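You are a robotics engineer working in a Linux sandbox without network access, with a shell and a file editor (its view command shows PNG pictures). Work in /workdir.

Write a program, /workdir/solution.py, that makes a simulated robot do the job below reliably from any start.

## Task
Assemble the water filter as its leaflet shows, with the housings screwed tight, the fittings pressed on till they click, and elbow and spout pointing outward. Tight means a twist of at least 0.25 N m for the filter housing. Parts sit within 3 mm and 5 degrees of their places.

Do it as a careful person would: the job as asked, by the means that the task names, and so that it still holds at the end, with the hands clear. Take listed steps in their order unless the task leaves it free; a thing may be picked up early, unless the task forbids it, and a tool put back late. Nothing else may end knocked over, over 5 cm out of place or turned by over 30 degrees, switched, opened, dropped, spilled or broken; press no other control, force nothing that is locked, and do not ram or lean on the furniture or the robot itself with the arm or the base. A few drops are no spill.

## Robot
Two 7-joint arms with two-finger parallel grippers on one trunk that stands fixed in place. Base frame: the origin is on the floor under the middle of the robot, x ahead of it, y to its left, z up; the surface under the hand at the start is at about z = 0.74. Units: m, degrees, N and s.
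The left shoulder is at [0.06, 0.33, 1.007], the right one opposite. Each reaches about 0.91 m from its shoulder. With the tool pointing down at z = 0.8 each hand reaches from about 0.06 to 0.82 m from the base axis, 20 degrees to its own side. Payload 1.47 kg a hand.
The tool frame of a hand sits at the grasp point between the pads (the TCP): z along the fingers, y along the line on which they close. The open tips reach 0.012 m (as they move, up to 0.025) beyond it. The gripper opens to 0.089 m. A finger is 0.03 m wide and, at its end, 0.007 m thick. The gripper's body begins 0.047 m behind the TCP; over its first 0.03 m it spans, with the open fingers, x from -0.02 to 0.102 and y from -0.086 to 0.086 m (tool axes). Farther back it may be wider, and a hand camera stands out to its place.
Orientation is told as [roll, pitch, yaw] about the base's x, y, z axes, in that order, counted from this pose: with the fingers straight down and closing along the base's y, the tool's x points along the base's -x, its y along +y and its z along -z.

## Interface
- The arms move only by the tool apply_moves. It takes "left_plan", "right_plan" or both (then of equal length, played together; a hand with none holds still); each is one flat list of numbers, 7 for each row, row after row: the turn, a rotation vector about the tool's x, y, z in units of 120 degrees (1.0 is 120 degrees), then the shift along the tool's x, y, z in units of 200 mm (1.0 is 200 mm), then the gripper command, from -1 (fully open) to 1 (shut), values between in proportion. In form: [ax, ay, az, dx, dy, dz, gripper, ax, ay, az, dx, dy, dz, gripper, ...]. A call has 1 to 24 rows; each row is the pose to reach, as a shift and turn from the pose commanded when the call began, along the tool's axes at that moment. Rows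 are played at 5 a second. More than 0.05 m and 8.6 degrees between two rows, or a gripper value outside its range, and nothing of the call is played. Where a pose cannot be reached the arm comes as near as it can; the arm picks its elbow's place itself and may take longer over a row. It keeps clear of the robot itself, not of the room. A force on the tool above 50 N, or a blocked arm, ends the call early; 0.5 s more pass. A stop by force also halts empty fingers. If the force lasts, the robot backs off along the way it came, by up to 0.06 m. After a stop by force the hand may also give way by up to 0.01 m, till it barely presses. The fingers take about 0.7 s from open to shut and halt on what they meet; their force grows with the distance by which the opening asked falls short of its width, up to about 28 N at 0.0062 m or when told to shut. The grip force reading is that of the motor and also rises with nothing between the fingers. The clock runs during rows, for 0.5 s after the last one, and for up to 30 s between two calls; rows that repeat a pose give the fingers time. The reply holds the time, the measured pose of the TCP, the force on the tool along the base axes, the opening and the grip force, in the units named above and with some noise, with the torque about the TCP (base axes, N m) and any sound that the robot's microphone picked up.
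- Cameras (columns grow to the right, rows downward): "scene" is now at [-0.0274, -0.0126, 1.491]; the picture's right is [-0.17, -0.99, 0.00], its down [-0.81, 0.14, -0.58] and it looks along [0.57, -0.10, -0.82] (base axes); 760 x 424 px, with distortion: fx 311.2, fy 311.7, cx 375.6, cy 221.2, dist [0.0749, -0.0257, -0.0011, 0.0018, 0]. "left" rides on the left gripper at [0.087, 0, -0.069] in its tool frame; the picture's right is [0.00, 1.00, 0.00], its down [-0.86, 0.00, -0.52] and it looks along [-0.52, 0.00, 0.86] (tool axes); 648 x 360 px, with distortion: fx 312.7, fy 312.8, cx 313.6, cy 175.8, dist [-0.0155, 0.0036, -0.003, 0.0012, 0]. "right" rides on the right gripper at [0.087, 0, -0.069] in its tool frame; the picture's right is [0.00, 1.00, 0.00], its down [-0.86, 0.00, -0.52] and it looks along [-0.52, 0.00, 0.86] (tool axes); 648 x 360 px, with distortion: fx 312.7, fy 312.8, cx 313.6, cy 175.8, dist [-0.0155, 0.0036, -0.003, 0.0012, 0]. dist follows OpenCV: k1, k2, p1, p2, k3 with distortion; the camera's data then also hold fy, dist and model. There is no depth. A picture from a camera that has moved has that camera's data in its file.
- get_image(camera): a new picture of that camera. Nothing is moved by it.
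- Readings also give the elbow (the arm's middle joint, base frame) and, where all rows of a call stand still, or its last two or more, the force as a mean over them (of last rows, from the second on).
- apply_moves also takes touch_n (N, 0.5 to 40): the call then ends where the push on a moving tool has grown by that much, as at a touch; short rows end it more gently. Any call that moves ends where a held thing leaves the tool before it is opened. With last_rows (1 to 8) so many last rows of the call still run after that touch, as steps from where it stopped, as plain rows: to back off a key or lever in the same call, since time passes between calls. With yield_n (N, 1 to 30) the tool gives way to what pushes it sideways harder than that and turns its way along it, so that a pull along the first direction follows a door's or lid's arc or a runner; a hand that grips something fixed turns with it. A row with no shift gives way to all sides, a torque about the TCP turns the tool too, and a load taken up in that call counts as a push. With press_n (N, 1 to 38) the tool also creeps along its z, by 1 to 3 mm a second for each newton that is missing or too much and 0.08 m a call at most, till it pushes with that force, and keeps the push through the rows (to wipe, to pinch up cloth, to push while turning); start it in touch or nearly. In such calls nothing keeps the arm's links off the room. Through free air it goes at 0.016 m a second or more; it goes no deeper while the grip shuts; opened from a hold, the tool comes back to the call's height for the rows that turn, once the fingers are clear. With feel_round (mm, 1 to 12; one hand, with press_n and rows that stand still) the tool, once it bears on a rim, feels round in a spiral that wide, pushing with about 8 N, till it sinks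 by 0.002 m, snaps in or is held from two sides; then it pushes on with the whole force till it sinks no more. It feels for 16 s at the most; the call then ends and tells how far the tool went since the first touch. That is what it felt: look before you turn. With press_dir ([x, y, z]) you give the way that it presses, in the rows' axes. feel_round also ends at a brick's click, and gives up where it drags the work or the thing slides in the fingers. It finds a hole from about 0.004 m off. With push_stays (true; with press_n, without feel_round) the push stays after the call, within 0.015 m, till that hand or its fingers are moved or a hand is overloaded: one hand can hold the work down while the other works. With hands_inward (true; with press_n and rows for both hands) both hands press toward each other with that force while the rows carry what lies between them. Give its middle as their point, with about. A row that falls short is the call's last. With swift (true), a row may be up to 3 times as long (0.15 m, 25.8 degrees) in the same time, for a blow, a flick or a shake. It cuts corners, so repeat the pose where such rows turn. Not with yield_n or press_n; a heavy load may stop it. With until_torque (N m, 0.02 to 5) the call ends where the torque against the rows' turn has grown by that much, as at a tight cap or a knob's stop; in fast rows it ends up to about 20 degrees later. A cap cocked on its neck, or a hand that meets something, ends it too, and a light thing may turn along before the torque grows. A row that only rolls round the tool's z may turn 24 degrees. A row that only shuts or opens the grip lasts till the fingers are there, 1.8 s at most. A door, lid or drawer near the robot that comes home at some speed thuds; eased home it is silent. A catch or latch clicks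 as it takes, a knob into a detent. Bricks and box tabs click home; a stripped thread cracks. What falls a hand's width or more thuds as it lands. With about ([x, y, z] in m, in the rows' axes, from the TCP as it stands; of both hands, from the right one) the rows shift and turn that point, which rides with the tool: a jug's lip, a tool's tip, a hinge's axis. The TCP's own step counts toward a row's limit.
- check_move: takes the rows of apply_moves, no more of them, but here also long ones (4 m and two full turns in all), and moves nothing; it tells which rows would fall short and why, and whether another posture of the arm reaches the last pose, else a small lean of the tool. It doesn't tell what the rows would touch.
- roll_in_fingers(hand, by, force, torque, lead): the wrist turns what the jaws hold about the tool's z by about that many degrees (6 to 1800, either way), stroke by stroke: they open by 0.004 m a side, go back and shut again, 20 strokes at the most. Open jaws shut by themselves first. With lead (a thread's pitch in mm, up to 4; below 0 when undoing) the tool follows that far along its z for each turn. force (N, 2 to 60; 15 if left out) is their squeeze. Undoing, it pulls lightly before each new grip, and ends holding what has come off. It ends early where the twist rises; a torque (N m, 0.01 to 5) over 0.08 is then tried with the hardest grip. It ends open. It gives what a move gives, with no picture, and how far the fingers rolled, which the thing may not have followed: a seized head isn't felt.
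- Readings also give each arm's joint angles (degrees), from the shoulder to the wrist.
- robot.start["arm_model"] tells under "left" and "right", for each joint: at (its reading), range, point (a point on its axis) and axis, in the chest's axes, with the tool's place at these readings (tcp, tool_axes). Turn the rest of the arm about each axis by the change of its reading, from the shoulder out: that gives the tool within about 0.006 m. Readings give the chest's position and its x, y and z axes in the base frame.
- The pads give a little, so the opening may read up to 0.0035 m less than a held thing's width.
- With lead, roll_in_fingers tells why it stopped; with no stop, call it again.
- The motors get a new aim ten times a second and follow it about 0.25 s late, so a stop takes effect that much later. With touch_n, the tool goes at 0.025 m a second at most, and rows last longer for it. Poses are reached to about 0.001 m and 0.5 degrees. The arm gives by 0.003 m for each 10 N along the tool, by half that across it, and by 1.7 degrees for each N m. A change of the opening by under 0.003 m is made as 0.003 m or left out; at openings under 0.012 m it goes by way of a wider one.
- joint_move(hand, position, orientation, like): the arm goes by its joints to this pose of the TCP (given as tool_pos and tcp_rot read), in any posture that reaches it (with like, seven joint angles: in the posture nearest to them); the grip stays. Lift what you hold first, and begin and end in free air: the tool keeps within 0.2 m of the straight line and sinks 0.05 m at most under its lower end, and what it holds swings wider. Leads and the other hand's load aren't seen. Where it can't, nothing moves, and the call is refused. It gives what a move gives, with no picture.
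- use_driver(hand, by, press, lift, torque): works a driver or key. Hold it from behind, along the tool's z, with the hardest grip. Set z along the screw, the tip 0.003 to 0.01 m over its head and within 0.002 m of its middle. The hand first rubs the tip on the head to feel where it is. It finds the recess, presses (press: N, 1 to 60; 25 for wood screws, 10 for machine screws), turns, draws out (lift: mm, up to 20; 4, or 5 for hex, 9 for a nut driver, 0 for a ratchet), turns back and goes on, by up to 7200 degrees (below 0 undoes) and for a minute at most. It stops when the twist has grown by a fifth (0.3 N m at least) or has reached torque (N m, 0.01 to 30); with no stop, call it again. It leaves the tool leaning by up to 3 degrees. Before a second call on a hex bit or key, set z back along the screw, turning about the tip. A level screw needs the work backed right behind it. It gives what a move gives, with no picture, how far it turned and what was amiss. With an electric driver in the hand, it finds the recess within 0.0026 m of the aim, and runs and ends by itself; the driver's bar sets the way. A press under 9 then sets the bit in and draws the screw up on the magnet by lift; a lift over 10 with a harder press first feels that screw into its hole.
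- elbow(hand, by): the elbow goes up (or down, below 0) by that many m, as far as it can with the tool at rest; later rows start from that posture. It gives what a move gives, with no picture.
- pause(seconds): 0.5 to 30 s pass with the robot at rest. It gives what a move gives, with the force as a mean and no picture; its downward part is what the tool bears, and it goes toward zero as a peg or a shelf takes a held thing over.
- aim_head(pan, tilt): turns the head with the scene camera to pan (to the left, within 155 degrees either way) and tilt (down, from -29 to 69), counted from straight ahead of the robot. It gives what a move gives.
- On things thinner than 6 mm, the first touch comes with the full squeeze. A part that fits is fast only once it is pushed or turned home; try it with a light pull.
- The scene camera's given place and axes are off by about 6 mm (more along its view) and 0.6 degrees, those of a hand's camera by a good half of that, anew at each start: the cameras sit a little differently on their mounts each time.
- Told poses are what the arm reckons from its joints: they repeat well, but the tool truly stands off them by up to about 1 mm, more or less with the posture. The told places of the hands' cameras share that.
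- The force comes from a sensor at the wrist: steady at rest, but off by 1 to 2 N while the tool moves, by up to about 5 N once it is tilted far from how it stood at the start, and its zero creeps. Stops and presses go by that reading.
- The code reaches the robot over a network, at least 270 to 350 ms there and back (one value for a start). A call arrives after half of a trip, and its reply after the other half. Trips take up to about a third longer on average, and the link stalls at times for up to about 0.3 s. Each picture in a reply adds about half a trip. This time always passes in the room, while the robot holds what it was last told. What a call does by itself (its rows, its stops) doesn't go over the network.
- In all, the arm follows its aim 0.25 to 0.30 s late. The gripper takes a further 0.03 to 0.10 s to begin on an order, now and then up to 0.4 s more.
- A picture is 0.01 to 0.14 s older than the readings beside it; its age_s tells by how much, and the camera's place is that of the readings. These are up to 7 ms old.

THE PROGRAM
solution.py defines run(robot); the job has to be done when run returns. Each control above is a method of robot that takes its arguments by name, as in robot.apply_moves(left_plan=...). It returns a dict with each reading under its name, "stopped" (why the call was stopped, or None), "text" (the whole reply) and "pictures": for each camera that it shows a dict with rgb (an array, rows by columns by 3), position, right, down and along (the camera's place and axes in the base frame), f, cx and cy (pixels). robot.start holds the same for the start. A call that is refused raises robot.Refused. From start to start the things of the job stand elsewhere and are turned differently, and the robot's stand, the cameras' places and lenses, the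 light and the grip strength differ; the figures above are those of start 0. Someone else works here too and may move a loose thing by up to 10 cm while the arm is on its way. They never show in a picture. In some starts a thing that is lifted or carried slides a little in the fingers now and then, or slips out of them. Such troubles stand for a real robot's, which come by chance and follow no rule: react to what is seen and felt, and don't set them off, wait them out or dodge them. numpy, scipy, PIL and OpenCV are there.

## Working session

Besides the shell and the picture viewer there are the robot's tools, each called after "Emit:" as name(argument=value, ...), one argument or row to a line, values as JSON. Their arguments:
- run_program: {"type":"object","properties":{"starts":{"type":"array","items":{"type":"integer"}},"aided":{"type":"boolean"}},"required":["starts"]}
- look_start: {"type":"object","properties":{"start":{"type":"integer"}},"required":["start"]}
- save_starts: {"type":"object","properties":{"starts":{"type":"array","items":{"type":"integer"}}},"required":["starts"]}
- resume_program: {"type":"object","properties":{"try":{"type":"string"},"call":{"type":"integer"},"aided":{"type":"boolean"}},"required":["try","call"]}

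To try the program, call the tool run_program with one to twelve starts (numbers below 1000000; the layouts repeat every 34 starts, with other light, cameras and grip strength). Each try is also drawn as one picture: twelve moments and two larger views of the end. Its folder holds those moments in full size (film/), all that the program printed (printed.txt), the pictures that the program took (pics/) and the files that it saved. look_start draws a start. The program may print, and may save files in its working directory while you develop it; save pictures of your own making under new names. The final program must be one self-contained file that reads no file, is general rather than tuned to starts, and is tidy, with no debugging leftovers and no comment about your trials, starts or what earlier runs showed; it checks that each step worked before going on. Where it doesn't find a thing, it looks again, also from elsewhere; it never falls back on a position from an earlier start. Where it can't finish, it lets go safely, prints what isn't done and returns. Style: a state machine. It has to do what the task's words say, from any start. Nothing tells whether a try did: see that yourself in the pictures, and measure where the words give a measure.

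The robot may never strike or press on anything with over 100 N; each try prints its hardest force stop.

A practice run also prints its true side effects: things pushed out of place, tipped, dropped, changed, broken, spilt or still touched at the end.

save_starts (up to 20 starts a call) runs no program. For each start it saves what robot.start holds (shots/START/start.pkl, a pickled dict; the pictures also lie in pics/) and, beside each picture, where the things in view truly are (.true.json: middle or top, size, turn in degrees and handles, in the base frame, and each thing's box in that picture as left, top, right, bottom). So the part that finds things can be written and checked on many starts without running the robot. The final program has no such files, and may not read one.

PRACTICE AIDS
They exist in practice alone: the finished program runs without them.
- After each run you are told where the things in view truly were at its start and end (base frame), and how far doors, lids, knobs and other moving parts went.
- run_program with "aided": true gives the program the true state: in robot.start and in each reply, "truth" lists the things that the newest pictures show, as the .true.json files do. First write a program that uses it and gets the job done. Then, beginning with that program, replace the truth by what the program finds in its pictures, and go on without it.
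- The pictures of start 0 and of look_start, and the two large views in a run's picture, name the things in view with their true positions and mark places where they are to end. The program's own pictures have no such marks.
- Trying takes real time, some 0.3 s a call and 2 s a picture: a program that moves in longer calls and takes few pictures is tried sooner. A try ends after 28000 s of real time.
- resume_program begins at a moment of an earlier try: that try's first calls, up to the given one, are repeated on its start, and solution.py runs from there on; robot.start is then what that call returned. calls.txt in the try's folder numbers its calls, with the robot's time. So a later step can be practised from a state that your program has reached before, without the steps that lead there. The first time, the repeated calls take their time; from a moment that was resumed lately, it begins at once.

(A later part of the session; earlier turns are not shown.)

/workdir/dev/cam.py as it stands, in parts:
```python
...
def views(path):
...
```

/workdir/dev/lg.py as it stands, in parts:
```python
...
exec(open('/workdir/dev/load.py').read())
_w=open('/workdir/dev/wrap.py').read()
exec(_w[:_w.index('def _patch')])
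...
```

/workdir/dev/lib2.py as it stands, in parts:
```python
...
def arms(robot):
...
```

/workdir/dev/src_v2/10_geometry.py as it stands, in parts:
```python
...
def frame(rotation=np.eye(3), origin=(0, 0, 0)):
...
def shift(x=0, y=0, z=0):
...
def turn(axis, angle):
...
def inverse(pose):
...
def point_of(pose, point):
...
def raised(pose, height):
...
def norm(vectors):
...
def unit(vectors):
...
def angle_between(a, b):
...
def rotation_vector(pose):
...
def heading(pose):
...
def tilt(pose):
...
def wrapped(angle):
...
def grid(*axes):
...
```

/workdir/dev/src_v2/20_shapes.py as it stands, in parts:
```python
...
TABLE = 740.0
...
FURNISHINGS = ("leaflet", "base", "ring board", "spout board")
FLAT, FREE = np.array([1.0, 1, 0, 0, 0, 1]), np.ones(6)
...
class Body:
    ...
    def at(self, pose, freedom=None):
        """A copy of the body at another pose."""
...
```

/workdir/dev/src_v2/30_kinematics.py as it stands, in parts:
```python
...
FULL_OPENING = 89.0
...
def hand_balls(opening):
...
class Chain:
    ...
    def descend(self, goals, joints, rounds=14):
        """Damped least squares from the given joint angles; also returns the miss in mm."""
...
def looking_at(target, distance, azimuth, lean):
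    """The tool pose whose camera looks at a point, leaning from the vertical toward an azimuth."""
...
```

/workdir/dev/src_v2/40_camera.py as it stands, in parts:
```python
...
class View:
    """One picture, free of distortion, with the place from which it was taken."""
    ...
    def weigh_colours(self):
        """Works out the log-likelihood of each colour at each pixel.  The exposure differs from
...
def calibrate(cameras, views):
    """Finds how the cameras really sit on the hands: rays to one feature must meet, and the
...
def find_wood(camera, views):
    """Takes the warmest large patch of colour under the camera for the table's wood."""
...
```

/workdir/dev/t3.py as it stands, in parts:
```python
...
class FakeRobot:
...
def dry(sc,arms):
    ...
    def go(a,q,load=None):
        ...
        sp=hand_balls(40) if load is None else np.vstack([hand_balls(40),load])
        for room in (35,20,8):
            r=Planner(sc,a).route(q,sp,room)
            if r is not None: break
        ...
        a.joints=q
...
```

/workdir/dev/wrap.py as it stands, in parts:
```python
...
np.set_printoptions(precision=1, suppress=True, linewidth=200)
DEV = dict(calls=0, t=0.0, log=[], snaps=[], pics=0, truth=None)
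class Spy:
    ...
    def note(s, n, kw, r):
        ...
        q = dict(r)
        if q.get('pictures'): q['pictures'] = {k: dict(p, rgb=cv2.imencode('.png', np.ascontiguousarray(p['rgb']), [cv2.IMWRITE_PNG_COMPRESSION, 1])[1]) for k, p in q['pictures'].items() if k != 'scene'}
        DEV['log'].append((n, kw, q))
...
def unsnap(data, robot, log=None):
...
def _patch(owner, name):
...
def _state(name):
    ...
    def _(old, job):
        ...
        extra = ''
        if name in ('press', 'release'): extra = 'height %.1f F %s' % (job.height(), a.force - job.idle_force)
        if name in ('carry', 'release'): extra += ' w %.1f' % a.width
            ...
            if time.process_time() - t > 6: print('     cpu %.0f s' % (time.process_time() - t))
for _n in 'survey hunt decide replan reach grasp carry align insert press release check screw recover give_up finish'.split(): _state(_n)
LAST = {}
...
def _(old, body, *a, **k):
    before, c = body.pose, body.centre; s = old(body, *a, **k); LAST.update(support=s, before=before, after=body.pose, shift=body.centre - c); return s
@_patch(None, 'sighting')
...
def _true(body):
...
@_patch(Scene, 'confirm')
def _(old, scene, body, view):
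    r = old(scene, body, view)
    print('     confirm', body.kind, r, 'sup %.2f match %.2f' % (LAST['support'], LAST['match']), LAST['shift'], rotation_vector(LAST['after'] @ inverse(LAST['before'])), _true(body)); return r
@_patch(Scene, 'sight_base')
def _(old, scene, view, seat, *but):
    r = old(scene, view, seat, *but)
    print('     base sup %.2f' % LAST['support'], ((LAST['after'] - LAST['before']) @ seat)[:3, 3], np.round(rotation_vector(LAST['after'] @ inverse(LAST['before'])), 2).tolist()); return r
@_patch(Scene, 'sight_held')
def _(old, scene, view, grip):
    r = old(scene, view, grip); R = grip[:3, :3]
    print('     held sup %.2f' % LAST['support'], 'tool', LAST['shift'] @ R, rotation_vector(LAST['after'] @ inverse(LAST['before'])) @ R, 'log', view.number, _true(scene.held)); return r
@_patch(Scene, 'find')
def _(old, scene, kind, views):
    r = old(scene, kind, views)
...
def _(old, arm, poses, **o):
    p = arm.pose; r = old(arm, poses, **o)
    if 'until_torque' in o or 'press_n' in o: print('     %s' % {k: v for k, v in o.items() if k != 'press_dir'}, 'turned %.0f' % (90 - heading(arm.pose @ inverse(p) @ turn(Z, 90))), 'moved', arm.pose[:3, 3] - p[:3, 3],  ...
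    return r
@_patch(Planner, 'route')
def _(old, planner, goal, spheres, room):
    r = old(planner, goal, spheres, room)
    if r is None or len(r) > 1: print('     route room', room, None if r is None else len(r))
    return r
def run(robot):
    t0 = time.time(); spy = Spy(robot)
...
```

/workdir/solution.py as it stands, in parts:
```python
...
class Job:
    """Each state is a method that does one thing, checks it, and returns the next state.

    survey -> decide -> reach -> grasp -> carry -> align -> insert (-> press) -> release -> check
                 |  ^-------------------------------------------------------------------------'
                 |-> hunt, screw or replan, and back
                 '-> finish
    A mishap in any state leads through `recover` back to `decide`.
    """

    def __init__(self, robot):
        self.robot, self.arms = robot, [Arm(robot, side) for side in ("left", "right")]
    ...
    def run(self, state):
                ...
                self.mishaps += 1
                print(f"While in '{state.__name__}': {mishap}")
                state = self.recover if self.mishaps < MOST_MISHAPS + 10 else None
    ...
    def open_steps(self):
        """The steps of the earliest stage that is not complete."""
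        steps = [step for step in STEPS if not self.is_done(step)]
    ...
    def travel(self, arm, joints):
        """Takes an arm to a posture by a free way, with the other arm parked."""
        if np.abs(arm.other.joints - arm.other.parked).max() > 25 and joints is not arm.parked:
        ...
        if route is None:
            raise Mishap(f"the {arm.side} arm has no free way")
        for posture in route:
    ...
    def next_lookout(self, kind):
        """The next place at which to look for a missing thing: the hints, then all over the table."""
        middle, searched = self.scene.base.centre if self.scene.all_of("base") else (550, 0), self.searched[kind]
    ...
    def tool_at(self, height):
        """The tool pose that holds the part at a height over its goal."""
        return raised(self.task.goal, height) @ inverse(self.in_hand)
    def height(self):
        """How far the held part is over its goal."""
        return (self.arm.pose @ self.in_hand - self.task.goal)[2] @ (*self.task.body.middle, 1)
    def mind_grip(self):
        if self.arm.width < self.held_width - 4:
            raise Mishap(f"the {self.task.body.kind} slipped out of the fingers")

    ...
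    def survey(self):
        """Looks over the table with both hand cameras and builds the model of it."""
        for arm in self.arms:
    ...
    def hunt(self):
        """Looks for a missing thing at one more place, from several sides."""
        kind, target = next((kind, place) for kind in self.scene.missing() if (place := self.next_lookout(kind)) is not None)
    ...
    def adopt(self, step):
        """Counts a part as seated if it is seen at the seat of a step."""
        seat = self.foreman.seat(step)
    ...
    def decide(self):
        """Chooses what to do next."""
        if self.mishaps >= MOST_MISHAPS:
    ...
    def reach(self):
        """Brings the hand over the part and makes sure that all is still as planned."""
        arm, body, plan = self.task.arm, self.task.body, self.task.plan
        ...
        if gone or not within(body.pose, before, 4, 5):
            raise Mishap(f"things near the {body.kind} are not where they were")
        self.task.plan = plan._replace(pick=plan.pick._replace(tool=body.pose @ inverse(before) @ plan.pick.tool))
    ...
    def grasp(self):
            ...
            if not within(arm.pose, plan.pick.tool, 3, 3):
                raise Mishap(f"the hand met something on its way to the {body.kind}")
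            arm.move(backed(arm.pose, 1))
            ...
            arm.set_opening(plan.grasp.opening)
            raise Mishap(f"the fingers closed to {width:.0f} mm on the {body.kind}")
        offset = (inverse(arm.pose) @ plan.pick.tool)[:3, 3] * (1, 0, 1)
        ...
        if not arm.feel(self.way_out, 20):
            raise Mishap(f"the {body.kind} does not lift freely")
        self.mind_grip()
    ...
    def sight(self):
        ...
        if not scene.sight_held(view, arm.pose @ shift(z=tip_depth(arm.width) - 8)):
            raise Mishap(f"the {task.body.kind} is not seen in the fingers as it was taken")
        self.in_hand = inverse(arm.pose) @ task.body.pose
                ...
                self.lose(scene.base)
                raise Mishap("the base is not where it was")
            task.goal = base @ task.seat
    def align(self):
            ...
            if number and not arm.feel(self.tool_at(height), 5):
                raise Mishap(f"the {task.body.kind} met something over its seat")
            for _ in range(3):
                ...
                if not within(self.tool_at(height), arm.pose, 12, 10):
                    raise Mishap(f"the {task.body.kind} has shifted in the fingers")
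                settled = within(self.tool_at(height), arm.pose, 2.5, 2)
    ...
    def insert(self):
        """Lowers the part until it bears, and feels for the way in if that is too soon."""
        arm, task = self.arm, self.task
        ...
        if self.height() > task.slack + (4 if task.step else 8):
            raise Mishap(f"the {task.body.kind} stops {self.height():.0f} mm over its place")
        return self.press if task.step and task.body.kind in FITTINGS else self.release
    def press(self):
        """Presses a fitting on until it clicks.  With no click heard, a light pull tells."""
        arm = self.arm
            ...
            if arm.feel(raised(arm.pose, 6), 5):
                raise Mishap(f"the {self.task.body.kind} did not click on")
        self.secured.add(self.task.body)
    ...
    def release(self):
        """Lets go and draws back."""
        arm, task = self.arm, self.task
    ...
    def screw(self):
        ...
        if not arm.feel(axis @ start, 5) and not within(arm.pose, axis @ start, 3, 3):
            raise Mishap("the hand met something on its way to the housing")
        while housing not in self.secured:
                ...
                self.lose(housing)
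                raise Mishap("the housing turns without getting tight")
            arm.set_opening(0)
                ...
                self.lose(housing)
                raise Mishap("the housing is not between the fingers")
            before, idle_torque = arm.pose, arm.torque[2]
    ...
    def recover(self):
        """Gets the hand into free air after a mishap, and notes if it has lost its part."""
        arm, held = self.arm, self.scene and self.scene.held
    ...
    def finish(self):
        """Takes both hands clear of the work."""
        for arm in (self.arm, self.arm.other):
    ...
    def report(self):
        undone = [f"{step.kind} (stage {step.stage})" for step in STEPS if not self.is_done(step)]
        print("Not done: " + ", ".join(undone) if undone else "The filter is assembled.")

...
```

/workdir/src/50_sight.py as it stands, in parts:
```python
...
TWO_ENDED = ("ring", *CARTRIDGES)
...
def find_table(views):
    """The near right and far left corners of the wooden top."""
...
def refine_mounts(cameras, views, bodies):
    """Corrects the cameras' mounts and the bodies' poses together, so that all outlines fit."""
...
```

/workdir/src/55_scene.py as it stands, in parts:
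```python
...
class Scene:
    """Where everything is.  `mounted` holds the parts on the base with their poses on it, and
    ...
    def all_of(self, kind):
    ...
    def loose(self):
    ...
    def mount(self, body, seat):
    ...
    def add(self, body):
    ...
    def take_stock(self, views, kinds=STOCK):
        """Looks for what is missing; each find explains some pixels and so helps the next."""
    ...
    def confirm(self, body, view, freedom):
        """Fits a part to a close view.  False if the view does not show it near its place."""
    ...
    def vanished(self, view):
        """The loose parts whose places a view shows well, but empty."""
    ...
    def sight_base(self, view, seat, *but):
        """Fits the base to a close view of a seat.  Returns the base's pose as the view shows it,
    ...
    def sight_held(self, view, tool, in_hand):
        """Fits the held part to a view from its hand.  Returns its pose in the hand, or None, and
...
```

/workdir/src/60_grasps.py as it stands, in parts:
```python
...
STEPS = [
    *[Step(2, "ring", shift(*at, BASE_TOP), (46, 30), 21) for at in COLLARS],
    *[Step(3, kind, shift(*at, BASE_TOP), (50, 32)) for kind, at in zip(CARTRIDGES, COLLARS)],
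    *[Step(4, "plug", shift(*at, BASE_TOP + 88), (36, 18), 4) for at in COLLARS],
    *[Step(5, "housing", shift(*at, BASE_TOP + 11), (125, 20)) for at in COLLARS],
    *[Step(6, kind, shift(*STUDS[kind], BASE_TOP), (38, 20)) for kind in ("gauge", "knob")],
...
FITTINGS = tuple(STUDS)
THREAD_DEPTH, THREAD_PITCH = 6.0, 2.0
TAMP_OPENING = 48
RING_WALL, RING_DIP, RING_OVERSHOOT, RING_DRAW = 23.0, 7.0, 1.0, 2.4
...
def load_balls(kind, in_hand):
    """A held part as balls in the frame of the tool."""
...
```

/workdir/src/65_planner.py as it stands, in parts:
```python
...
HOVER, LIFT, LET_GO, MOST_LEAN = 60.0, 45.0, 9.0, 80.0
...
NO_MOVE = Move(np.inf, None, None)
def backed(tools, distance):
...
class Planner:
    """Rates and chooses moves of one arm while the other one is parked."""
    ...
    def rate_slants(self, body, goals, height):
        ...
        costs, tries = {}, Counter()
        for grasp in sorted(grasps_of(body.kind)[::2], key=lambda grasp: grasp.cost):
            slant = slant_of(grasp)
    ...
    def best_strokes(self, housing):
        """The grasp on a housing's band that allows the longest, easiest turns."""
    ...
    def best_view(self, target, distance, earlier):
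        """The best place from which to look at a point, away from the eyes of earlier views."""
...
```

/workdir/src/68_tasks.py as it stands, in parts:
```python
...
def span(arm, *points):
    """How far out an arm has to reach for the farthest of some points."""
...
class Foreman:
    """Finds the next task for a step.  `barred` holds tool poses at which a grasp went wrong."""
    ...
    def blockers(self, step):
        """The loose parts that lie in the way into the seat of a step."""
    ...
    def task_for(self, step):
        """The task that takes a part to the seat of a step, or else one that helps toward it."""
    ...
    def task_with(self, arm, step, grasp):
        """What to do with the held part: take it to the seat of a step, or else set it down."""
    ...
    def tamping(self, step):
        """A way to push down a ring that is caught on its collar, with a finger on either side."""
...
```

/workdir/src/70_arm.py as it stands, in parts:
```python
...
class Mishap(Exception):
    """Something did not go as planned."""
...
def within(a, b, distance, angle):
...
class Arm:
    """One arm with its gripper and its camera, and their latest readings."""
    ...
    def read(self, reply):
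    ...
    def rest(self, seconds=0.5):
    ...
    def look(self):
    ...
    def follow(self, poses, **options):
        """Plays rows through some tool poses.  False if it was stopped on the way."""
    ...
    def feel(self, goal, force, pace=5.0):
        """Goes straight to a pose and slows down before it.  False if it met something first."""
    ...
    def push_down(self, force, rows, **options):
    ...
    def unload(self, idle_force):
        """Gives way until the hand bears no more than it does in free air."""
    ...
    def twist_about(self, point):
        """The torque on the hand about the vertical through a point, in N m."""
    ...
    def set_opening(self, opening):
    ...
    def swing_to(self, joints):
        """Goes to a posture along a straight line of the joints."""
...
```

```bash
cd /workdir; sed -i 's/grasps_of(body.kind)\[::2\]/grasps_of(body.kind)/' src/65_planner.py; cat > src/80_job.py <<'EOF'


# --------------------------------------------------------------------------------------------
# The state machine
# --------------------------------------------------------------------------------------------

# For the left arm: the point looked at, the camera's distance, its azimuth and its lean.
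OVERVIEWS = [((600, 380), 470, 30, 36), ((570, 370), 440, 82, 33), ((440, 300), 440, 180, 33),
             ((590, 160), 440, -90, 33), ((700, 90), 440, -60, 27)]
MOST_MISHAPS, MOST_VIEWS = 50, 24
EMPTY_WIDTH, SCREW_OPENING = 2.5, 68.0
SNUG, TIGHT, TIGHT_ENOUGH = 0.15, 0.5, 0.35  # twists in N m


@dataclass
class Screwing:
    """A housing that is being screwed on: the foot of its axis, the tool's pose at the start of
    a stroke as seen from there, the angle of a stroke, and the angle turned so far."""
    step: Step
    foot: np.ndarray
    grip: np.ndarray
    stroke: float
    turned: float = 0.0
    strokes: int = 0


class Job:
    """Each state is a method that does one thing, checks it, and returns the next state.

    survey -> decide, and from there by one of these ways back to decide:
        hunt
        reach -> grasp -> carry -> align -> hook, or insert (-> press) -> release -> check
        replan -> carry -> ...
        tamp -> check
        straddle -> stroke <-> tighten -> withdraw
    or at last (give_up ->) finish.  A mishap in any state leads through `recover` to `decide`.
    """

    def __init__(self, robot):
        self.robot, self.arms = robot, [Arm(robot, side) for side in ("left", "right")]
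        self.arms[0].other, self.arms[1].other = self.arms[::-1]
        self.views = [View(arm.camera, robot.start["pictures"][arm.side], arm.width) for arm in self.arms]
        self.scene = self.foreman = self.task = self.screwing = None
        self.arm, self.way_out = self.arms[0], None  # the arm at work, and where it can draw back to
        self.as_taken = self.in_hand = None  # the held part's pose in the tool: as gripped, as last seen
        self.idle_force, self.tries = np.zeros(3), 0
        self.seated, self.secured = {}, set()  # the part of each step; those screwed or clicked on
        self.searched, self.rounds, self.mishaps = defaultdict(list), Counter(), 0

    def run(self, state):
        while state:
            try:
                state = state()
            except (Mishap, self.robot.Refused) as mishap:
                self.mishaps += 1
                print(f"While in '{state.__name__}': {mishap}")
                state = self.recover if self.mishaps < MOST_MISHAPS + 10 else None
        self.report()

    # ---- Helpers

    def is_seated(self, step):
        return step in self.seated and self.seated[step] in self.scene.mounted

    def is_done(self, step):
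        return self.is_seated(step) and (step.kind not in ("housing", *FITTINGS) or self.seated[step] in self.secured)

    def open_steps(self):
        """The steps of the earliest stage that is not complete."""
        steps = [step for step in STEPS if not self.is_done(step)]
        return [step for step in steps if step.stage == steps[0].stage]

    def note_seated(self, step, body, sunk=0.0):
        self.scene.mount(body, raised(step.seat, -sunk))
        self.seated[step] = body

    def travel(self, arm, joints):
        """Takes an arm to a posture by a free way, with the other arm parked."""
        if np.abs(arm.other.joints - arm.other.parked).max() > 25 and joints is not arm.parked:
            self.travel(arm.other, arm.other.parked)
        self.arm, self.way_out = arm, None
        spheres, loaded = hand_balls(round(arm.width)), self.scene.held is not None and arm is self.task.arm
        if loaded:
            spheres = np.vstack([spheres, load_balls(self.scene.held.kind, self.in_hand)])
        planner = Planner(self.scene, arm)
        routes = (planner.route(joints, spheres, room, loaded) for room in (35, 20, 8))
        route = next((route for route in routes if route is not None), None)
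        if route is None:
            self.way_out = shift(*unit(arm.chain.shoulder - arm.pose[:3, 3])[:2] * 15, 30) @ arm.pose
            raise Mishap(f"the {arm.side} arm has no free way")
        for posture in route:
            arm.swing_to(posture)

    def lose(self, body):
        self.scene.lose(body)
        self.searched[body.kind], self.views = [], []

    def next_lookout(self, kind):
        """The next place at which to look for a missing thing: the hints, then all over the table."""
        searched = self.searched[kind]
        sweep = grid((440, 660), self.scene.table[:, 1].mean() + np.arange(-480, 481, 240), [TABLE + 20])
        sweep = sweep[np.argsort(norm(sweep - searched[0]))] if searched else sweep
        places = [(hint, 70) for hint in self.scene.hints.get(kind, []) if len(searched) < 12] + [(place, 120) for place in sweep]
        return next((place for place, apart in places if all(norm((place - other)[:2]) > apart for other in searched)), None)

    def see_base(self, view, step, *but):
        """The base's pose as a close view of a seat shows it."""
        pose = self.scene.sight_base(view, step.seat, *but)
        if pose is None:
            self.lose(self.scene.base)
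            raise Mishap("the base is not where it was")
        return pose

    def tool_at(self, height):
        """The tool pose that holds the part at a height over its goal."""
        return raised(self.task.goal, height) @ inverse(self.in_hand)

    def height(self):
        """How far the held part is over its goal."""
        return (self.arm.pose @ self.in_hand - self.task.goal)[2] @ (*self.task.body.middle, 1)

    def mind_grip(self):
        if self.arm.width < EMPTY_WIDTH:
            raise Mishap(f"the {self.task.body.kind} slipped out of the fingers")

    # ---- Finding things

    def survey(self):
        """Looks over the table with both hand cameras and builds the model of it."""
        for arm in self.arms:
            arm.other.swing_to(arm.other.parked)
            for (x, y), distance, azimuth, lean in OVERVIEWS:
                arm.swing_to(arm.posture(looking_at((x, arm.sign * y, TABLE), distance, arm.sign * azimuth, lean)))
                self.views.append(arm.look())
        cameras = [arm.camera for arm in self.arms]
        calibrate(cameras, self.views)
        for camera in cameras:
            find_wood(camera, self.views)
        for view in self.views:
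            view.weigh_colours()
        self.scene = Scene(find_table(self.views))
        self.foreman = Foreman(self.scene, self.arms)
        self.scene.take_stock(self.views, [*FURNISHINGS, *TWO_ENDED])
        refine_mounts(cameras, self.views, [body for body in self.scene.bodies if body.kind != "leaflet"])
        self.scene.take_stock(self.views)
        return self.decide

    def hunt(self):
        """Looks for a missing thing at one more place, from several sides."""
        kind, target = next((kind, place) for kind in self.scene.missing() if (place := self.next_lookout(kind)) is not None)
        self.searched[kind].append(target)
        for _ in range(3):
            eyes = [view.eye for view in self.views if norm(view.eye - target) < 480]
            for arm in sorted(self.arms, key=lambda arm: span(arm, target)):
                move = Planner(self.scene, arm).best_view(target, 420 if kind in FURNISHINGS else 330, eyes)
                if np.isfinite(move.cost):
                    self.travel(arm, move.joints)
                    self.views = [*self.views[1 - MOST_VIEWS:], arm.look()]
                    break
        if self.views:
            self.scene.take_stock(self.views)
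        return self.decide

    # ---- Choosing

    def adopt(self, step):
        """Counts a part as seated if it is seen at the seat of a step."""
        seat = self.foreman.seat(step)
        for body in self.scene.loose():
            if body.kind == step.kind and step.kind not in FITTINGS:
                offset, lean = body.centre - point_of(seat, body.middle), tilt(body.pose)
                sunk = THREAD_DEPTH * (step.kind == "housing")
                if norm(offset[:2]) < 3 and -3 - sunk < offset[2] < 2.5 and min(lean, 180 - lean if step.kind in TWO_ENDED else lean) < 4:
                    self.note_seated(step, body, np.clip(-offset[2], 0, sunk))
                    return

    def decide(self):
        """Chooses what to do next."""
        def urgency(step):
            return len(self.foreman.blockers(step)), min(span(arm, self.foreman.seat(step)[:3, 3]) for arm in self.arms)

        if self.mishaps >= MOST_MISHAPS:
            return self.give_up
        if self.scene.held:
            return self.replan
        missing = self.scene.missing()
        if any(self.next_lookout(kind) is not None for kind in missing):
            return self.hunt
        if "base" in missing:
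            return self.search_again(["base"])
        for step in self.open_steps():
            if not self.is_seated(step):
                self.adopt(step)
        steps = self.open_steps()
        if any(map(self.is_seated, steps)):
            return self.straddle
        for step in sorted(steps, key=urgency, reverse=True):
            if step in self.seated and step.kind in missing:
                continue  # the part that was put there may still be on that seat
            self.task = self.foreman.tamping(step)
            if self.task:
                return self.tamp
            self.task = self.foreman.task_for(step)
            if self.task:
                return self.reach
        return self.search_again([step.kind for step in steps if step.kind in missing]) if steps else self.finish

    def search_again(self, kinds):
        """The state that goes over the table once more for one of some things, if that is worth it."""
        for kind in kinds:
            if self.rounds[kind] < 2:
                self.rounds[kind] += 1
                self.searched[kind] = []
                return self.hunt
        return self.give_up

    def replan(self):
        """Chooses anew how to place the held part.  After two tries it is set down."""
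        self.tries += 1
        grasp = self.task.plan.grasp._replace(tool=inverse(self.in_hand))
        step = self.task.step if self.tries < 2 and self.scene.all_of("base") else None
        task = self.foreman.task_with(self.task.arm, step, grasp)
        if task is None or self.tries > 5:
            return self.lay_down
        self.task = task
        return self.carry

    # ---- Moving a part

    def reach(self):
        """Brings the hand over the part and makes sure that all is still as planned."""
        arm, body, plan = self.task.arm, self.task.body, self.task.plan
        self.foreman.barred.append(plan.pick.tool)
        arm.set_opening(plan.grasp.opening)
        self.travel(arm, plan.pick.joints)
        view, before = arm.look(), body.pose
        gone = [other for other in self.scene.vanished(view) if other is not body]
        gone += [] if self.scene.confirm(body, view, body.freedom * (1, 1, 0.25, 0.3, 0.3, 1)) else [body]
        for other in gone:
            self.lose(other)
        if gone or not within(body.pose, before, 4, 5):
            raise Mishap(f"things near the {body.kind} are not where they were")
        self.task.plan = plan._replace(pick=plan.pick._replace(tool=body.pose @ inverse(before) @ plan.pick.tool))
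        return self.grasp

    def grasp(self):
        """Closes the fingers on the part and lifts it.  For a ring the tips go down till they touch."""
        arm, body, plan = self.task.arm, self.task.body, self.task.plan
        self.way_out, self.views = backed(plan.pick.tool, HOVER), []
        arm.move(self.way_out)
        if body.kind == "ring":
            arm.feel(raised(plan.pick.tool, -3.5), 3)
        elif not arm.feel(plan.pick.tool, 5):
            arm.move(backed(arm.pose, 1))
        if not within(arm.pose, plan.pick.tool, 4.5, 3):
            raise Mishap(f"the hand met something on its way to the {body.kind}")
        arm.set_opening(0)
        if not -3.5 < arm.width - plan.grasp.width < 5:
            width = arm.width
            arm.set_opening(plan.grasp.opening)
            raise Mishap(f"the fingers closed to {width:.0f} mm on the {body.kind}")
        offset = (inverse(arm.pose) @ plan.pick.tool)[:3, 3] * (1, 0, 1)
        self.as_taken = self.in_hand = frame(origin=offset) @ inverse(plan.grasp.tool)
        self.scene.held, self.tries, self.way_out = body, 0, raised(arm.pose, LIFT)
        if not arm.feel(self.way_out, 20):
            self.scene.held, self.way_out = None, backed(plan.pick.tool, HOVER)
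            arm.feel(plan.pick.tool, 5)
            arm.set_opening(plan.grasp.opening)
            raise Mishap(f"the {body.kind} does not lift freely")
        self.mind_grip()
        self.foreman.barred.pop()
        return self.carry

    def carry(self):
        self.travel(self.task.arm, self.task.plan.place.joints)
        self.mind_grip()
        return self.align

    def sight(self, on_base):
        """Looks how the part lies in the hand and where its goal, given on the base, really is."""
        arm, task = self.arm, self.task
        view = arm.look()
        self.mind_grip()
        in_hand, has_slid = self.scene.sight_held(view, arm.pose, self.as_taken)
        if in_hand is not None:
            self.in_hand, self.as_taken = in_hand, in_hand if has_slid else self.as_taken
        task.body.pose = arm.pose @ self.in_hand
        if task.step:
            task.goal = self.see_base(view, task.step, task.body) @ on_base
            if in_hand is None:
                raise Mishap(f"the {task.body.kind} is not seen in the fingers as it was taken")

    def align(self):
        """Lowers the part stop by stop, and by sight brings it exactly over its goal."""
        arm, task = self.arm, self.task
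        self.way_out = arm.pose
        on_base = task.step and inverse(self.scene.base.pose) @ task.goal
        for number, height in enumerate(task.stops):
            if number and not arm.feel(self.tool_at(height), 5):
                raise Mishap(f"the {task.body.kind} met something over its seat")
            for _ in range(3):
                self.sight(on_base)
                if not within(self.tool_at(height), arm.pose, 14, 10):
                    raise Mishap(f"the {task.body.kind} has shifted in the fingers")
                settled = within(self.tool_at(height), arm.pose, 2.5, 2)
                arm.move(self.tool_at(height))
                if settled:
                    break
        arm.rest()
        self.idle_force, arm.clicked = arm.force, False
        return self.hook if task.step and task.body.kind == "ring" else self.insert

    def hook(self):
        """Lowers a ring till the fingers touch the collar, and draws its dipped side against the
        collar's wall, so that the gripped side falls clear."""
        arm, task = self.arm, self.task
        arm.feel(self.tool_at(12), 3, 1.6)
        self.mind_grip()
        if not 14 < self.height() < task.slack + 3:
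            raise Mishap(f"the ring stops {self.height():.0f} mm over its place")
        arm.feel(frame(origin=RING_DRAW * unit(task.goal[:3, 1] * (1, 1, 0)) + 0.3 * Z) @ arm.pose, 3)
        return self.release

    def insert(self):
        """Lowers the part until it bears, and feels for the way in if that is too soon."""
        arm, task = self.arm, self.task
        if arm.feel(self.tool_at(-3), 4, 1.6 if task.step else 5):
            arm.feel(self.tool_at(-9 if task.step else -25), 4)
        if task.step and self.height() > task.slack + 4:
            arm.push_down(10, 4, feel_round=4)
        self.mind_grip()
        if task.step and not -6 < self.height() < task.slack + 4:
            raise Mishap(f"the {task.body.kind} stops {self.height():.0f} mm over its place")
        return self.press if task.step and task.body.kind in FITTINGS else self.release

    def press(self):
        """Presses a fitting on until it clicks.  With no click heard, a light pull tells."""
        arm = self.arm
        for force in (18, 26, 34):
            if not arm.clicked:
                arm.push_down(force, 10)
        if not arm.clicked:
            arm.unload(self.idle_force)
            if arm.feel(raised(arm.pose, 6), 5):
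                raise Mishap(f"the {self.task.body.kind} did not click on")
        self.secured.add(self.task.body)
        return self.release

    def release(self):
        """Lets go and draws back."""
        arm, task = self.arm, self.task
        arm.unload(self.idle_force)
        self.scene.held, task.body.pose = None, task.goal
        task.body.freedom = FLAT if abs(task.goal[2, 2]) > 0.99 else FREE
        if task.step:
            self.note_seated(task.step, task.body)
        arm.set_opening(round(max(task.plan.grasp.width, arm.width) + LET_GO))
        self.way_out = backed(arm.pose, HOVER)
        arm.move(self.way_out)
        return self.check

    def tamp(self):
        """Pushes down a ring that is caught on its collar."""
        arm, task = self.task.arm, self.task
        arm.set_opening(TAMP_OPENING)
        self.travel(arm, task.plan.place.joints)
        on_base, self.way_out, self.views = inverse(self.scene.base.pose) @ task.plan.place.tool, arm.pose, []
        tool = self.see_base(arm.look(), task.step) @ on_base
        arm.move(raised(tool, 25))
        arm.feel(tool, 9, 1.6)
        arm.move(raised(tool, HOVER))
        self.note_seated(task.step, task.body)
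        return self.check

    def check(self):
        """Looks whether the part has stayed where it was put."""
        task, view = self.task, self.arm.look()
        self.way_out = None
        if task.step:
            self.see_base(view, task.step, task.body)
        body, goal, centre = task.body, task.body.pose, task.body.centre
        seen = self.scene.confirm(body, view, FREE if task.step else body.freedom * (1, 1, 0.25, 0.3, 0.3, 1))
        stayed = norm(body.centre - centre) < 4 and angle_between(body.pose[:3, 2], goal[:3, 2]) < 8
        if body not in self.secured and not (seen and stayed):
            self.lose(body)
            raise Mishap(f"the {body.kind} is not seen where it was put")
        if task.step:
            self.note_seated(task.step, body)
        return self.decide

    # ---- Screwing a housing tight

    def straddle(self):
        """Brings the open fingers down on both sides of a housing's band."""
        step = next(filter(self.is_seated, self.open_steps()))
        housing, self.views = self.seated[step], []
        strokes, arm = min(((Planner(self.scene, arm).best_strokes(housing), arm) for arm in self.arms
                            if span(arm, housing.centre) < 860), key=lambda pair: pair[0].cost, default=(NO_MOVE, None))
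        if not np.isfinite(strokes.cost):
            return self.give_up
        grip = frame(origin=-housing.pose[:3, 3]) @ strokes.tool
        arm.set_opening(SCREW_OPENING)
        self.travel(arm, arm.chain.descend(backed(strokes.tool, 40)[None], strokes.joints)[0][0])
        self.see_base(arm.look(), step)
        self.screwing = Screwing(step, frame(origin=housing.pose[:3, 3]), grip, strokes.angle)
        tool = self.screwing.foot @ grip
        self.way_out = backed(tool, 40)
        arm.move(self.way_out)
        if not arm.feel(tool, 5) and not within(arm.pose, tool, 3, 3):
            raise Mishap("the hand met something on its way to the housing")
        return self.stroke

    def seize(self):
        """Shuts the fingers on the housing's band."""
        self.screwing.strokes += 1
        self.arm.set_opening(0)
        trouble = ("is not between the fingers" if abs(self.arm.width - 56) > 3.5 else
                   "turns without getting tight" if self.screwing.turned > 2400 or self.screwing.strokes > 100 else None)
        if trouble:
            self.arm.set_opening(SCREW_OPENING)
            self.lose(self.seated[self.screwing.step])
            raise Mishap(f"the housing {trouble}")

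    def wind(self, angles, **options):
        """Turns the gripped housing clockwise down its thread.  False if it was stopped."""
        arm, screwing, before = self.arm, self.screwing, self.arm.pose
        room = max(0, screwing.foot[2, 3] - TABLE - screwing.step.seat[2, 3] + THREAD_DEPTH)
        way = shift(z=-np.minimum(THREAD_PITCH * angles / 360, room)) @ turn(Z, -angles)
        unhindered = arm.follow(screwing.foot @ way @ inverse(screwing.foot) @ before, **options)
        motion = arm.pose @ inverse(before)
        angle = 90 - heading(motion @ turn(Z, 90))
        band = point_of(motion @ screwing.foot, (0, 0, 105))
        screwing.foot = shift(*band[:2], screwing.foot[2, 3] - min(THREAD_PITCH * angle / 360, room))
        screwing.turned += angle
        return unhindered

    def turn_back(self):
        """Opens the fingers and takes them round to the start of a stroke."""
        arm, screwing = self.arm, self.screwing
        arm.set_opening(SCREW_OPENING)
        angle = 90 - heading(arm.pose @ inverse(screwing.grip) @ turn(Z, 90))
        arm.follow(screwing.foot @ turn(Z, np.linspace(-angle, 0, 2 + int(abs(angle) / 8))[1:]) @ screwing.grip)

    def stroke(self):
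        """Turns the housing by one stroke of the wrist, or until it resists."""
        self.seize()
        unhindered = self.wind(np.arange(7.5, self.screwing.stroke + 1, 7.5), until_torque=SNUG)
        self.turn_back()
        return self.stroke if unhindered else self.tighten

    def tighten(self):
        """Turns the housing on in small steps, and reads the twist after each with the hand at rest."""
        arm, screwing, twists = self.arm, self.screwing, [0.0]
        arm.rest()
        idle = arm.twist_about(screwing.foot[:3, 3])
        self.seize()
        while twists[-1] < TIGHT and len(twists) < 16:
            self.wind(np.full(2, 2.0))
            twists.append(arm.twist_about(screwing.foot[:3, 3]) - idle)
        if max(twists) > TIGHT_ENOUGH and twists[-1] > SNUG:
            return self.withdraw
        self.turn_back()
        return self.tighten if twists[-1] > SNUG else self.stroke

    def withdraw(self):
        """Lets go of a tight housing and notes where the base has come to stand."""
        arm, step = self.arm, self.screwing.step
        self.secured.add(self.seated[step])
        self.note_seated(step, self.seated[step], THREAD_DEPTH)
        arm.set_opening(SCREW_OPENING)
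        self.way_out = backed(arm.pose, 40)
        arm.move(self.way_out)
        self.see_base(arm.look(), step)
        return self.decide

    # ---- Trouble, and the end

    def recover(self):
        """Gets the hand into free air after a mishap, and notes if it has lost its part."""
        arm, held = self.arm, self.scene and self.scene.held
        arm.rest(1.5)
        if held and arm.width < EMPTY_WIDTH:
            self.scene.held, held.pose = None, arm.pose @ self.in_hand
            self.lose(held)
            self.scene.hints[held.kind] = [np.r_[held.centre[:2], TABLE + 30]]
        elif not held and arm.opening == 0 and arm.width > EMPTY_WIDTH:
            arm.set_opening(min(FULL_OPENING, round(arm.width + LET_GO)))
        if self.way_out is not None:
            way_out, self.way_out = self.way_out, None
            arm.move(way_out)
        return self.decide if self.scene else self.survey

    def lay_down(self):
        """Lowers the held part gently just where it is, and lets go."""
        arm, held = self.task.arm, self.scene.held
        arm.feel(raised(arm.pose, TABLE - arm.pose[2, 3]), 4)
        arm.set_opening(min(FULL_OPENING, round(arm.width + LET_GO)))
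        self.scene.held, held.pose, self.way_out = None, arm.pose @ self.in_hand, backed(arm.pose, HOVER)
        self.lose(held)
        arm.move(self.way_out)
        return self.decide

    def give_up(self):
        return self.lay_down if self.scene.held else self.finish

    def finish(self):
        """Takes both hands clear of the work."""
        for arm in (self.arm, self.arm.other):
            if np.abs(arm.joints - arm.parked).max() > 25:
                self.travel(arm, arm.parked)

    def report(self):
        undone = [f"{step.kind} (stage {step.stage})" for step in STEPS if not self.is_done(step)]
        print("Not done: " + ", ".join(undone) if undone else "The filter is assembled.")


def run(robot):
    job = Job(robot)
    job.run(job.survey)
EOF
python - <<'EOF'
def sub(path, old, new, count=1):
    s=open(path).read()
    assert s.count(old)>=1, (path, old[:60])
    open(path,'w').write(s.replace(old,new))
def between(path,a,b,new):
    s=open(path).read(); i=s.index(a); j=s.index(b,i) if b else len(s)
    open(path,'w').write(s[:i]+new+s[j:])
p='/workdir/dev/wrap.py'
sub(p,"'survey hunt decide replan reach grasp carry align insert press release check screw recover give_up finish'","'survey hunt decide replan reach grasp carry align hook insert press release tamp check straddle stroke tighten withdraw recover lay_down give_up finish'")
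sub(p,"if name in ('press', 'release'): extra","if name == 'decide' and job.scene.all_of('base') and job.open_steps() and job.open_steps()[0].stage > globals().get('LAST_STAGE', 9): return job.finish\n        if name == 'withdraw': extra = 'turned %.0f' % job.screwing.turned; DEV['notes'].append('T%.0f/%.2f' % (job.screwing.turned, a.torque[2]))\n        if name in ('tamp', 'lay_down', 'give_up'): DEV['notes'].append(name)\n        if name in ('press', 'release'): extra")
sub(p,"pics=0, truth=None","pics=0, truth=None, notes=[]")
sub(p,'''def _(old, scene, body, view):
    r = old(scene, body, view)''','''def _(old, scene, body, view, freedom):
    r = old(scene, body, view, freedom)''')
between(p,"@_patch(Scene, 'sight_base')","@_patch(Scene, 'find')",'''@_patch(Scene, 'sight_base')
def _(old, scene, view, seat, *but):
    LAST['support'] = None; r = old(scene, view, seat, *but)
    if LAST['support'] is None: print('     base not in view'); return r
    print('     base sup %.2f' % LAST['support'], ((LAST['after'] - LAST['before']) @ seat)[:3, 3], np.round(rotation_vector(LAST['after'] @ inverse(LAST['before'])), 2).tolist(), _true(scene.base)); return r
@_patch(Scene, 'sight_held')
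def _(old, scene, view, tool, in_hand):
    LAST['all'] = []; r = old(scene, view, tool, in_hand); m = scene.held.middle
    print('     held sup', np.round(LAST['all'], 2).tolist(), 'SLID' if r[1] else '', *(['NONE'] if r[0] is None else [point_of(r[0], m) - point_of(in_hand, m), rotation_vector(r[0] @ inverse(in_hand)), _true(scene.held.at(tool @ r[0]))]), 'log', view.number); return r
''')
sub(p,"LAST.update(support=s,","LAST.setdefault('all', []).append(s); LAST.update(support=s,")
sub(p,'''def _(old, planner, goal, spheres, room):
    r = old(planner, goal, spheres, room)''','''def _(old, planner, goal, spheres, room, loaded):
    r = old(planner, goal, spheres, room, loaded)''')
sub(p,"if 'until_torque' in o or 'press_n' in o:","if 'until_torque' in o or 'press_n' in o or DEV['snaps'][-1][0] == 'tighten':")
between(p,"def run(robot):",None,'''SEATS = {'sealing ring': [(x, 32, 778) for x in (-87, 0, 87)], 'sediment cartridge': [(-87, 32, 826)], 'carbon cartridge': [(0, 32, 826)], 'resin cartridge': [(87, 32, 826)],
         'cartridge plug': [(x, 32, 879) for x in (-87, 0, 87)], 'filter housing': [(x, 32, 843) for x in (-87, 0, 87)], 'pressure gauge': [(-40, -50, 793)], 'flow knob': [(35, -50, 788)], 'inlet elbow': [(-117, -50, 792)]}
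def verdict(truth):
    base = [t for t in truth or [] if t['name'] == 'filter base']
    if not base: return 'no truth'
    B = shift(*(1000 * np.array(base[0]['centre'][:2])), 0) @ turn(Z, base[0]['yaw']); out = []
    for name, seats in SEATS.items():
        P = [(point_of(inverse(B), 1000 * np.array(t['centre'])), t) for t in truth if t['name'] == name]
        for s in seats:
            d, t = min(((norm(p - s), t) for p, t in P), key=lambda x: x[0], default=(999, None))
            if d > 2.6 or min(t['tilt'], 180 - t['tilt']) > 3: out.append('%s %.0f' % (name.split()[0 if 'cartridge' in name[4:] else 1], d))
            elif 'elbow' in name: out.append('(elbow yaw %.0f)' % wrapped(t['yaw'] - base[0]['yaw'] - 180))
    return ' '.join(out)
def run(robot):
    t0 = time.time(); spy = Spy(robot); real_out, sys.stdout = sys.stdout, open('trace.txt', 'w', buffering=1); end = ''
    try:
        if 'RESUME' in globals():
            name, data = RESUME; job = unsnap(zlib.decompress(base64.b64decode(data)), spy); DEV['calls'] = RESUME_CALL
            for arm in job.arms:
                if arm.side + '_tcp_rot' in robot.start: arm.read(robot.start)
        else:
            name, job = 'survey', Job(spy)
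            job.lenses = {k: {a: b for a, b in p.items() if a != 'rgb'} for k, p in robot.start['pictures'].items()}
            for v, a in zip(job.views, job.arms): v.number, v.side = 0, a.side
        if 'TWEAK' in globals(): TWEAK(job)
        job.run(getattr(job, name))
        if robot.start.get('truth') is not None and 'LAST_STAGE' not in globals():
            end = verdict(robot.get_image(camera='scene').get('truth'))
    except Exception: traceback.print_exc(file=sys.stdout); end = 'CRASH ' + traceback.format_exc()[-300:]
    finally:
        print('VERDICT', end, DEV['notes']); sys.stdout.close(); sys.stdout = real_out; lines = open('trace.txt').read().split('\\n')
        pickle.dump(DEV, open('dev.pkl', 'wb'))
        print('%d mishaps;' % sum(l.startswith('While') for l in lines), [l[:40] for l in lines if l.startswith(('Not done', 'The filter'))], end, 'real %.0f s, sim %.0f s' % (time.time() - t0, DEV['t']))
''')
p='/workdir/dev/t3.py'
sub(p,"r=Planner(sc,a).route(q,sp,room)","r=Planner(sc,a).route(q,sp,room,load is not None)")
EOF
export OMP_NUM_THREADS=1 OPENBLAS_NUM_THREADS=1; (python dev/t3.py 0 > /tmp/d0.txt 2>&1 &  python dev/t3.py 1 > /tmp/d1.txt 2>&1; wait); cat /tmp/d0.txt /tmp/d1.txt
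```

```text
34 + ring:r4.1/0/7 ring:r4.0/0/7 ring:l4.6/0/7 resi:r0.9/0/0 + carb:l0.9/0/0 + + sedi:l0.8/0/0 + + plug:l1.9/0/0 + plug:l2.2/0/0 + + plug:l4.4/26/14 room20 ++ hous:l4.2/28/59[1.1/0/180] + ++ hous:r4.3/59/30[1.1/0/180] + ++ hous:r6.6/21/74[1.1/0/180] + ++ knob:r3.9/14/14 gaug:r2.1/14/14 + spou:r1.2/0/0(9s) + ++ >>elbo:r9.5/30/59^0(9s) +++ elbo:r2.6/14/14 42s
36 + ring:l6.4/16/8 + + ring:l4.1/0/7 + + ring:l4.1/0/7 + + resi:l2.4/14/14 + + carb:l1.0/14/14 + + sedi:l1.0/14/14 + + plug:l4.8/30/30 + plug:l4.1/0/0 + plug:l2.0/0/0 ++ hous:r5.8/44/45[6.1/24/60] + + hous:r5.9/27/59[1.6/0/180] + >>hous:r2.3/3/0^89(9s) ++ room20 hous:r4.2/59/30[1.1/0/180] + room20 knob:r2.8/14/14 + gaug:r1.8/0/0 ++ + spou:r2.4/29/30 elbo:XXX 39s
38 + ring:l4.2/0/6 + + ring:l5.3/16/8 + + ring:l4.2/0/6 + carb:l5.3/13/60 + + resi:l1.3/14/14 + + sedi:l0.7/0/0 + + plug:l3.8/14/14 + plug:l4.0/14/14 + + plug:l3.6/39/0 + hous:r4.3/28/59[1.9/0/180] + + hous:r1.3/14/14[1.1/0/180] + + hous:r5.2/32/59[1.1/0/180] + + knob:r1.9/0/0 + ++ gaug:r1.5/0/0 + spou:r1.1/0/0 elbo:XXX 21s
40 + ring:l4.2/0/6 + ring:l5.3/16/8 + ring:l4.2/0/6 + + carb:l1.0/0/0 + + resi:l1.0/14/14 + sedi:l0.8/0/0 + + plug:l4.1/0/0 + + plug:l5.1/5/45 + plug:r6.9/14/14 + + hous:r5.8/8/75[1.6/0/180](5s) ++ NOROUTE >>hous:r7.8/19/74^0(9s) + + hous:r1.3/14/14[1.1/0/180] + + >>hous:r2.5/13/15^89(11s) + hous:l4.2/30/59[1.1/0/180] + knob:r2.5/0/0 ++ + gaug:r1.4/0/0 + spou:r1.1/1/0 ++ ++++ >>elbo:r7.5/41/30^0(6s) + + elbo:l2.2/14/14 47s
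42 + ring:l4.1/0/6 + ring:l4.1/0/6 + ring:l4.1/0/6 + carb:l1.1/14/14 + + resi:l1.3/14/14 + + sedi:l0.8/0/0 + + plug:l1.9/0/0 + + plug:l4.3/10/30 + + plug:l2.0/0/0 + hous:r1.3/14/14[1.1/0/180] + + hous:r5.0/56/30[1.1/0/180] ++ ++ hous:r6.2/21/74[1.1/0/180] NOROUTE ++ knob:r1.9/0/0 + ++ gaug:r1.5/0/0 ++ spou:r1.1/1/0 elbo:XXX 37s
44 + ring:r4.2/0/6 + ring:l4.3/0/6 + ring:l4.4/0/6 + sedi:l0.8/0/0 + carb:l0.9/0/0 + resi:l0.9/0/0 + + plug:l2.6/0/0 + plug:l4.1/24/14 + plug:l2.1/0/0 + hous:r5.6/32/59[1.1/0/180] ++ + hous:r5.5/43/45[1.1/0/180] + + hous:r6.3/33/59[1.1/0/180] ++ gaug:r1.6/0/0 ++ ++ knob:r1.8/0/0 elbo:XXX + ++ spou:r0.9/0/0 28s
35 + ring:r4.2/0/6 ring:l4.2/0/6 + ring:l4.7/7/0 + + + carb:r0.9/0/0 + resi:l1.2/14/14 + + sedi:l1.0/14/14 + + plug:l2.1/0/0 + plug:l2.1/0/0 + + plug:l3.9/14/14 + room20 hous:r6.0/30/59[1.1/0/180] +++ ++++ hous:r7.0/22/74[1.1/0/180] NOROUTE >>hous:r7.7/30/0^89(8s) ++ hous:r4.7/30/59[1.1/0/180] + ++ knob:r2.1/0/0 + ++ gaug:r1.7/0/0 ++ + spou:r2.1/14/14(10s) + + >>elbo:r3.7/7/15^89(16s) + >>elbo:r7.2/30/59^0(6s) + elbo:r2.1/14/14 62s
37 + ring:l4.4/7/0 + + ring:l4.3/7/0 + + ring:l4.3/7/0 + sedi:l0.8/0/0 + carb:l0.9/0/0 + + resi:l1.1/14/14 + + plug:l2.1/0/0 + plug:l4.2/25/14 + plug:l2.0/0/0 + + hous:r4.9/40/45[1.1/0/180] + + >>hous:r9.8/31/74^0(11s) ++ + hous:l1.0/0/0[1.1/0/180] room8 room20 >>hous:r14.6/40/59^0(12s) ++ + hous:l1.0/0/0[1.1/0/180] + ++ gaug:r2.9/30/30 ++ ++ ++ knob:l2.0/0/0 + >>elbo:r12.0/28/59^0(5s) + + ++ elbo:l2.0/14/14 room20 spou:r0.9/0/0 52s
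39 + ring:r4.1/0/6 + + ring:r4.0/0/6 + + ring:r4.1/0/6 + sedi:l0.9/0/0 + carb:l1.3/14/14 + ++ resi:r0.9/0/0 + plug:l2.1/0/0 + + plug:r2.3/0/0 + plug:l4.9/30/30 + ++ hous:r5.2/32/59[1.1/0/180] + + hous:r1.0/0/0[1.1/0/180] + + hous:r6.4/17/74[1.1/0/180] + ++ gaug:r1.8/0/0 + ++ knob:r2.9/14/14 + ++ >>elbo:r8.0/43/45^0(7s) + ++ elbo:r2.1/14/14 + spou:r1.0/0/0 22s
41 + ring:r4.2/0/7 + ring:l4.3/0/7 + + ring:l4.3/0/7 + + sedi:l0.9/0/0 + + carb:l0.7/0/0 + + resi:l1.1/14/14 + + plug:l3.4/0/0 + plug:l2.3/0/0 + + plug:l3.0/0/0 + hous:r1.0/0/0[1.1/0/180] + room20 hous:r5.4/32/59[1.1/0/180] + + hous:r6.6/38/59[1.1/0/180] ++ gaug:r1.9/0/0 ++ ++ knob:r2.2/0/0 elbo:XXX ++ ++ spou:r0.9/0/0 34s
43 + ring:l4.2/0/7 + ring:l5.3/16/8 + + ring:l4.1/0/7 + carb:l0.8/0/0 + ++ resi:l4.4/45/45 + + sedi:l0.8/0/0 + + plug:l2.4/0/0 + plug:r2.1/0/0 + plug:l2.1/0/0 + + hous:r6.2/15/74[1.1/0/180] room20 + hous:r6.5/16/75[1.1/0/180] ++ ++ hous:r6.1/23/59[1.1/0/180] ++ knob:r2.4/0/0 + + gaug:r2.1/0/0 + spou:r1.2/0/0 + room20 >>elbo:r8.3/31/59^0(6s) ++ + ++ elbo:l2.1/14/14 30s
45 + ring:r4.1/0/6 ring:r4.1/0/6 + ring:l4.3/7/0 + sedi:l0.8/0/0 + carb:r0.9/0/0 + resi:l5.1/16/74 ++ + plug:r2.2/0/0 + plug:l2.3/0/0 plug:l2.4/0/0 + hous:r1.3/14/14[1.1/0/180] + + hous:r4.3/42/45[1.1/0/180] + + hous:r7.1/35/59[1.1/0/180] room20 ++ gaug:r1.8/0/0 ++ ++ knob:r3.6/14/14 + + >>elbo:r8.7/29/59^0(5s) + + elbo:r2.1/14/14 ++ room20 spou:r0.9/0/0 30s
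```

```bash
cd /workdir; export OMP_NUM_THREADS=1 OPENBLAS_NUM_THREADS=1; (DIAG=1 python dev/t3.py 0 36 38 42 44 > /tmp/d0.txt 2>&1 &  DIAG=1 python dev/t3.py 1 41 > /tmp/d1.txt 2>&1; wait); cat /tmp/d0.txt /tmp/d1.txt | grep -v "^[0-9]" | cut -c1-420
```

```text
  DIAG elbow seat [564.9 -40.6 776. ] [626, 582]
     place left {(20, 15): 1.0, (20, 0): 1.9, (20, 30): 3.0, (20, 60): 4.2, (20, 75): 4.2, (20, 45): 2.5, (44, 15): 2.1}
     place right {(20, 15): 0.9, (20, 0): 2.1, (20, 30): 3.4, (20, 60): 4.1, (20, 45): 1.9, (44, 60): 3.8, (44, 75): 4.1, (44, 45): 1.8, (44, 15): 2.3}
    body [ 838.5 -122.2  748.9] tilt 90 covered False [900, 805] near [('base', 55), ('spout board', 52)]
      pick left {}
      pick right {}
  DIAG elbow seat [587.3 125.8 776. ] [565, 697]
     place left {(20, 15): 0.6, (20, 0): 2.1, (20, 30): 0.9, (20, 60): 4.4, (20, 75): 4.4, (20, 45): 1.7, (44, 60): 4.0, (44, 75): 4.0, (44, 45): 2.8, (44, 15): 4.0}
     place right {(20, 0): 5.2, (20, 30): 2.5, (44, 60): 3.9, (44, 75): 5.1, (44, 45): 1.5, (44, 15): 1.9}
    body [ 815.3 -413.   749. ] tilt 93 covered False [1059, 759] near []
      pick left {}
      pick right {}
  DIAG elbow seat [511.7 110.7 776. ] [502, 631]
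     place left {(20, 15): 0.6, (20, 0): 2.1, (20, 30): 0.9, (20, 60): 4.5, (20, 75): 5.5, (20, 45): 1.7, (44, 60): 4.0, (44, 75): 4.0, (44, 45): 2.5, (44, 15): 4.3}
     place right {(20, 15): 1.0, (20, 0): 2.2, (20, 30): 2.5, (44, 60): 4.4, (44, 45): 1.7, (44, 15): 1.9}
    body [ 435.2 -134.5  749.2] tilt 91 covered False [597, 422] near [('spout board', 61)]
      pick left {(44, 90): 0.8, (32, 90): 0.8}
      pick right {(32, 90): 0.5}
  DIAG elbow seat [632.8  47.5 776. ] [638, 685]
     place left {(20, 0): 2.7, (20, 30): 5.2, (44, 60): 4.1, (44, 75): 4.2, (44, 45): 1.5, (44, 15): 1.9}
     place right {(20, 0): 3.4, (20, 30): 3.6}
    body [ 415.  -509.9  749.5] tilt 89 covered False [912, 398] near [('spout board', 60)]
      pick left {}
      pick right {(44, 90): 4.3, (32, 90): 0.5}
  DIAG elbow seat [632.5  18.9 776. ] [651, 670]
     place left {(20, 0): 3.1, (20, 30): 5.7, (44, 60): 4.1, (44, 75): 4.2, (44, 45): 1.5, (44, 15): 2.0}
     place right {(20, 0): 2.2, (20, 30): 3.3}
    body [ 391.4 -146.9  750. ] tilt 88 covered False [580, 378] near [('base', 55)]
      pick left {(44, 90): 0.4, (32, 90): 0.6}
      pick right {(44, 90): 0.3, (32, 90): 0.6}
```

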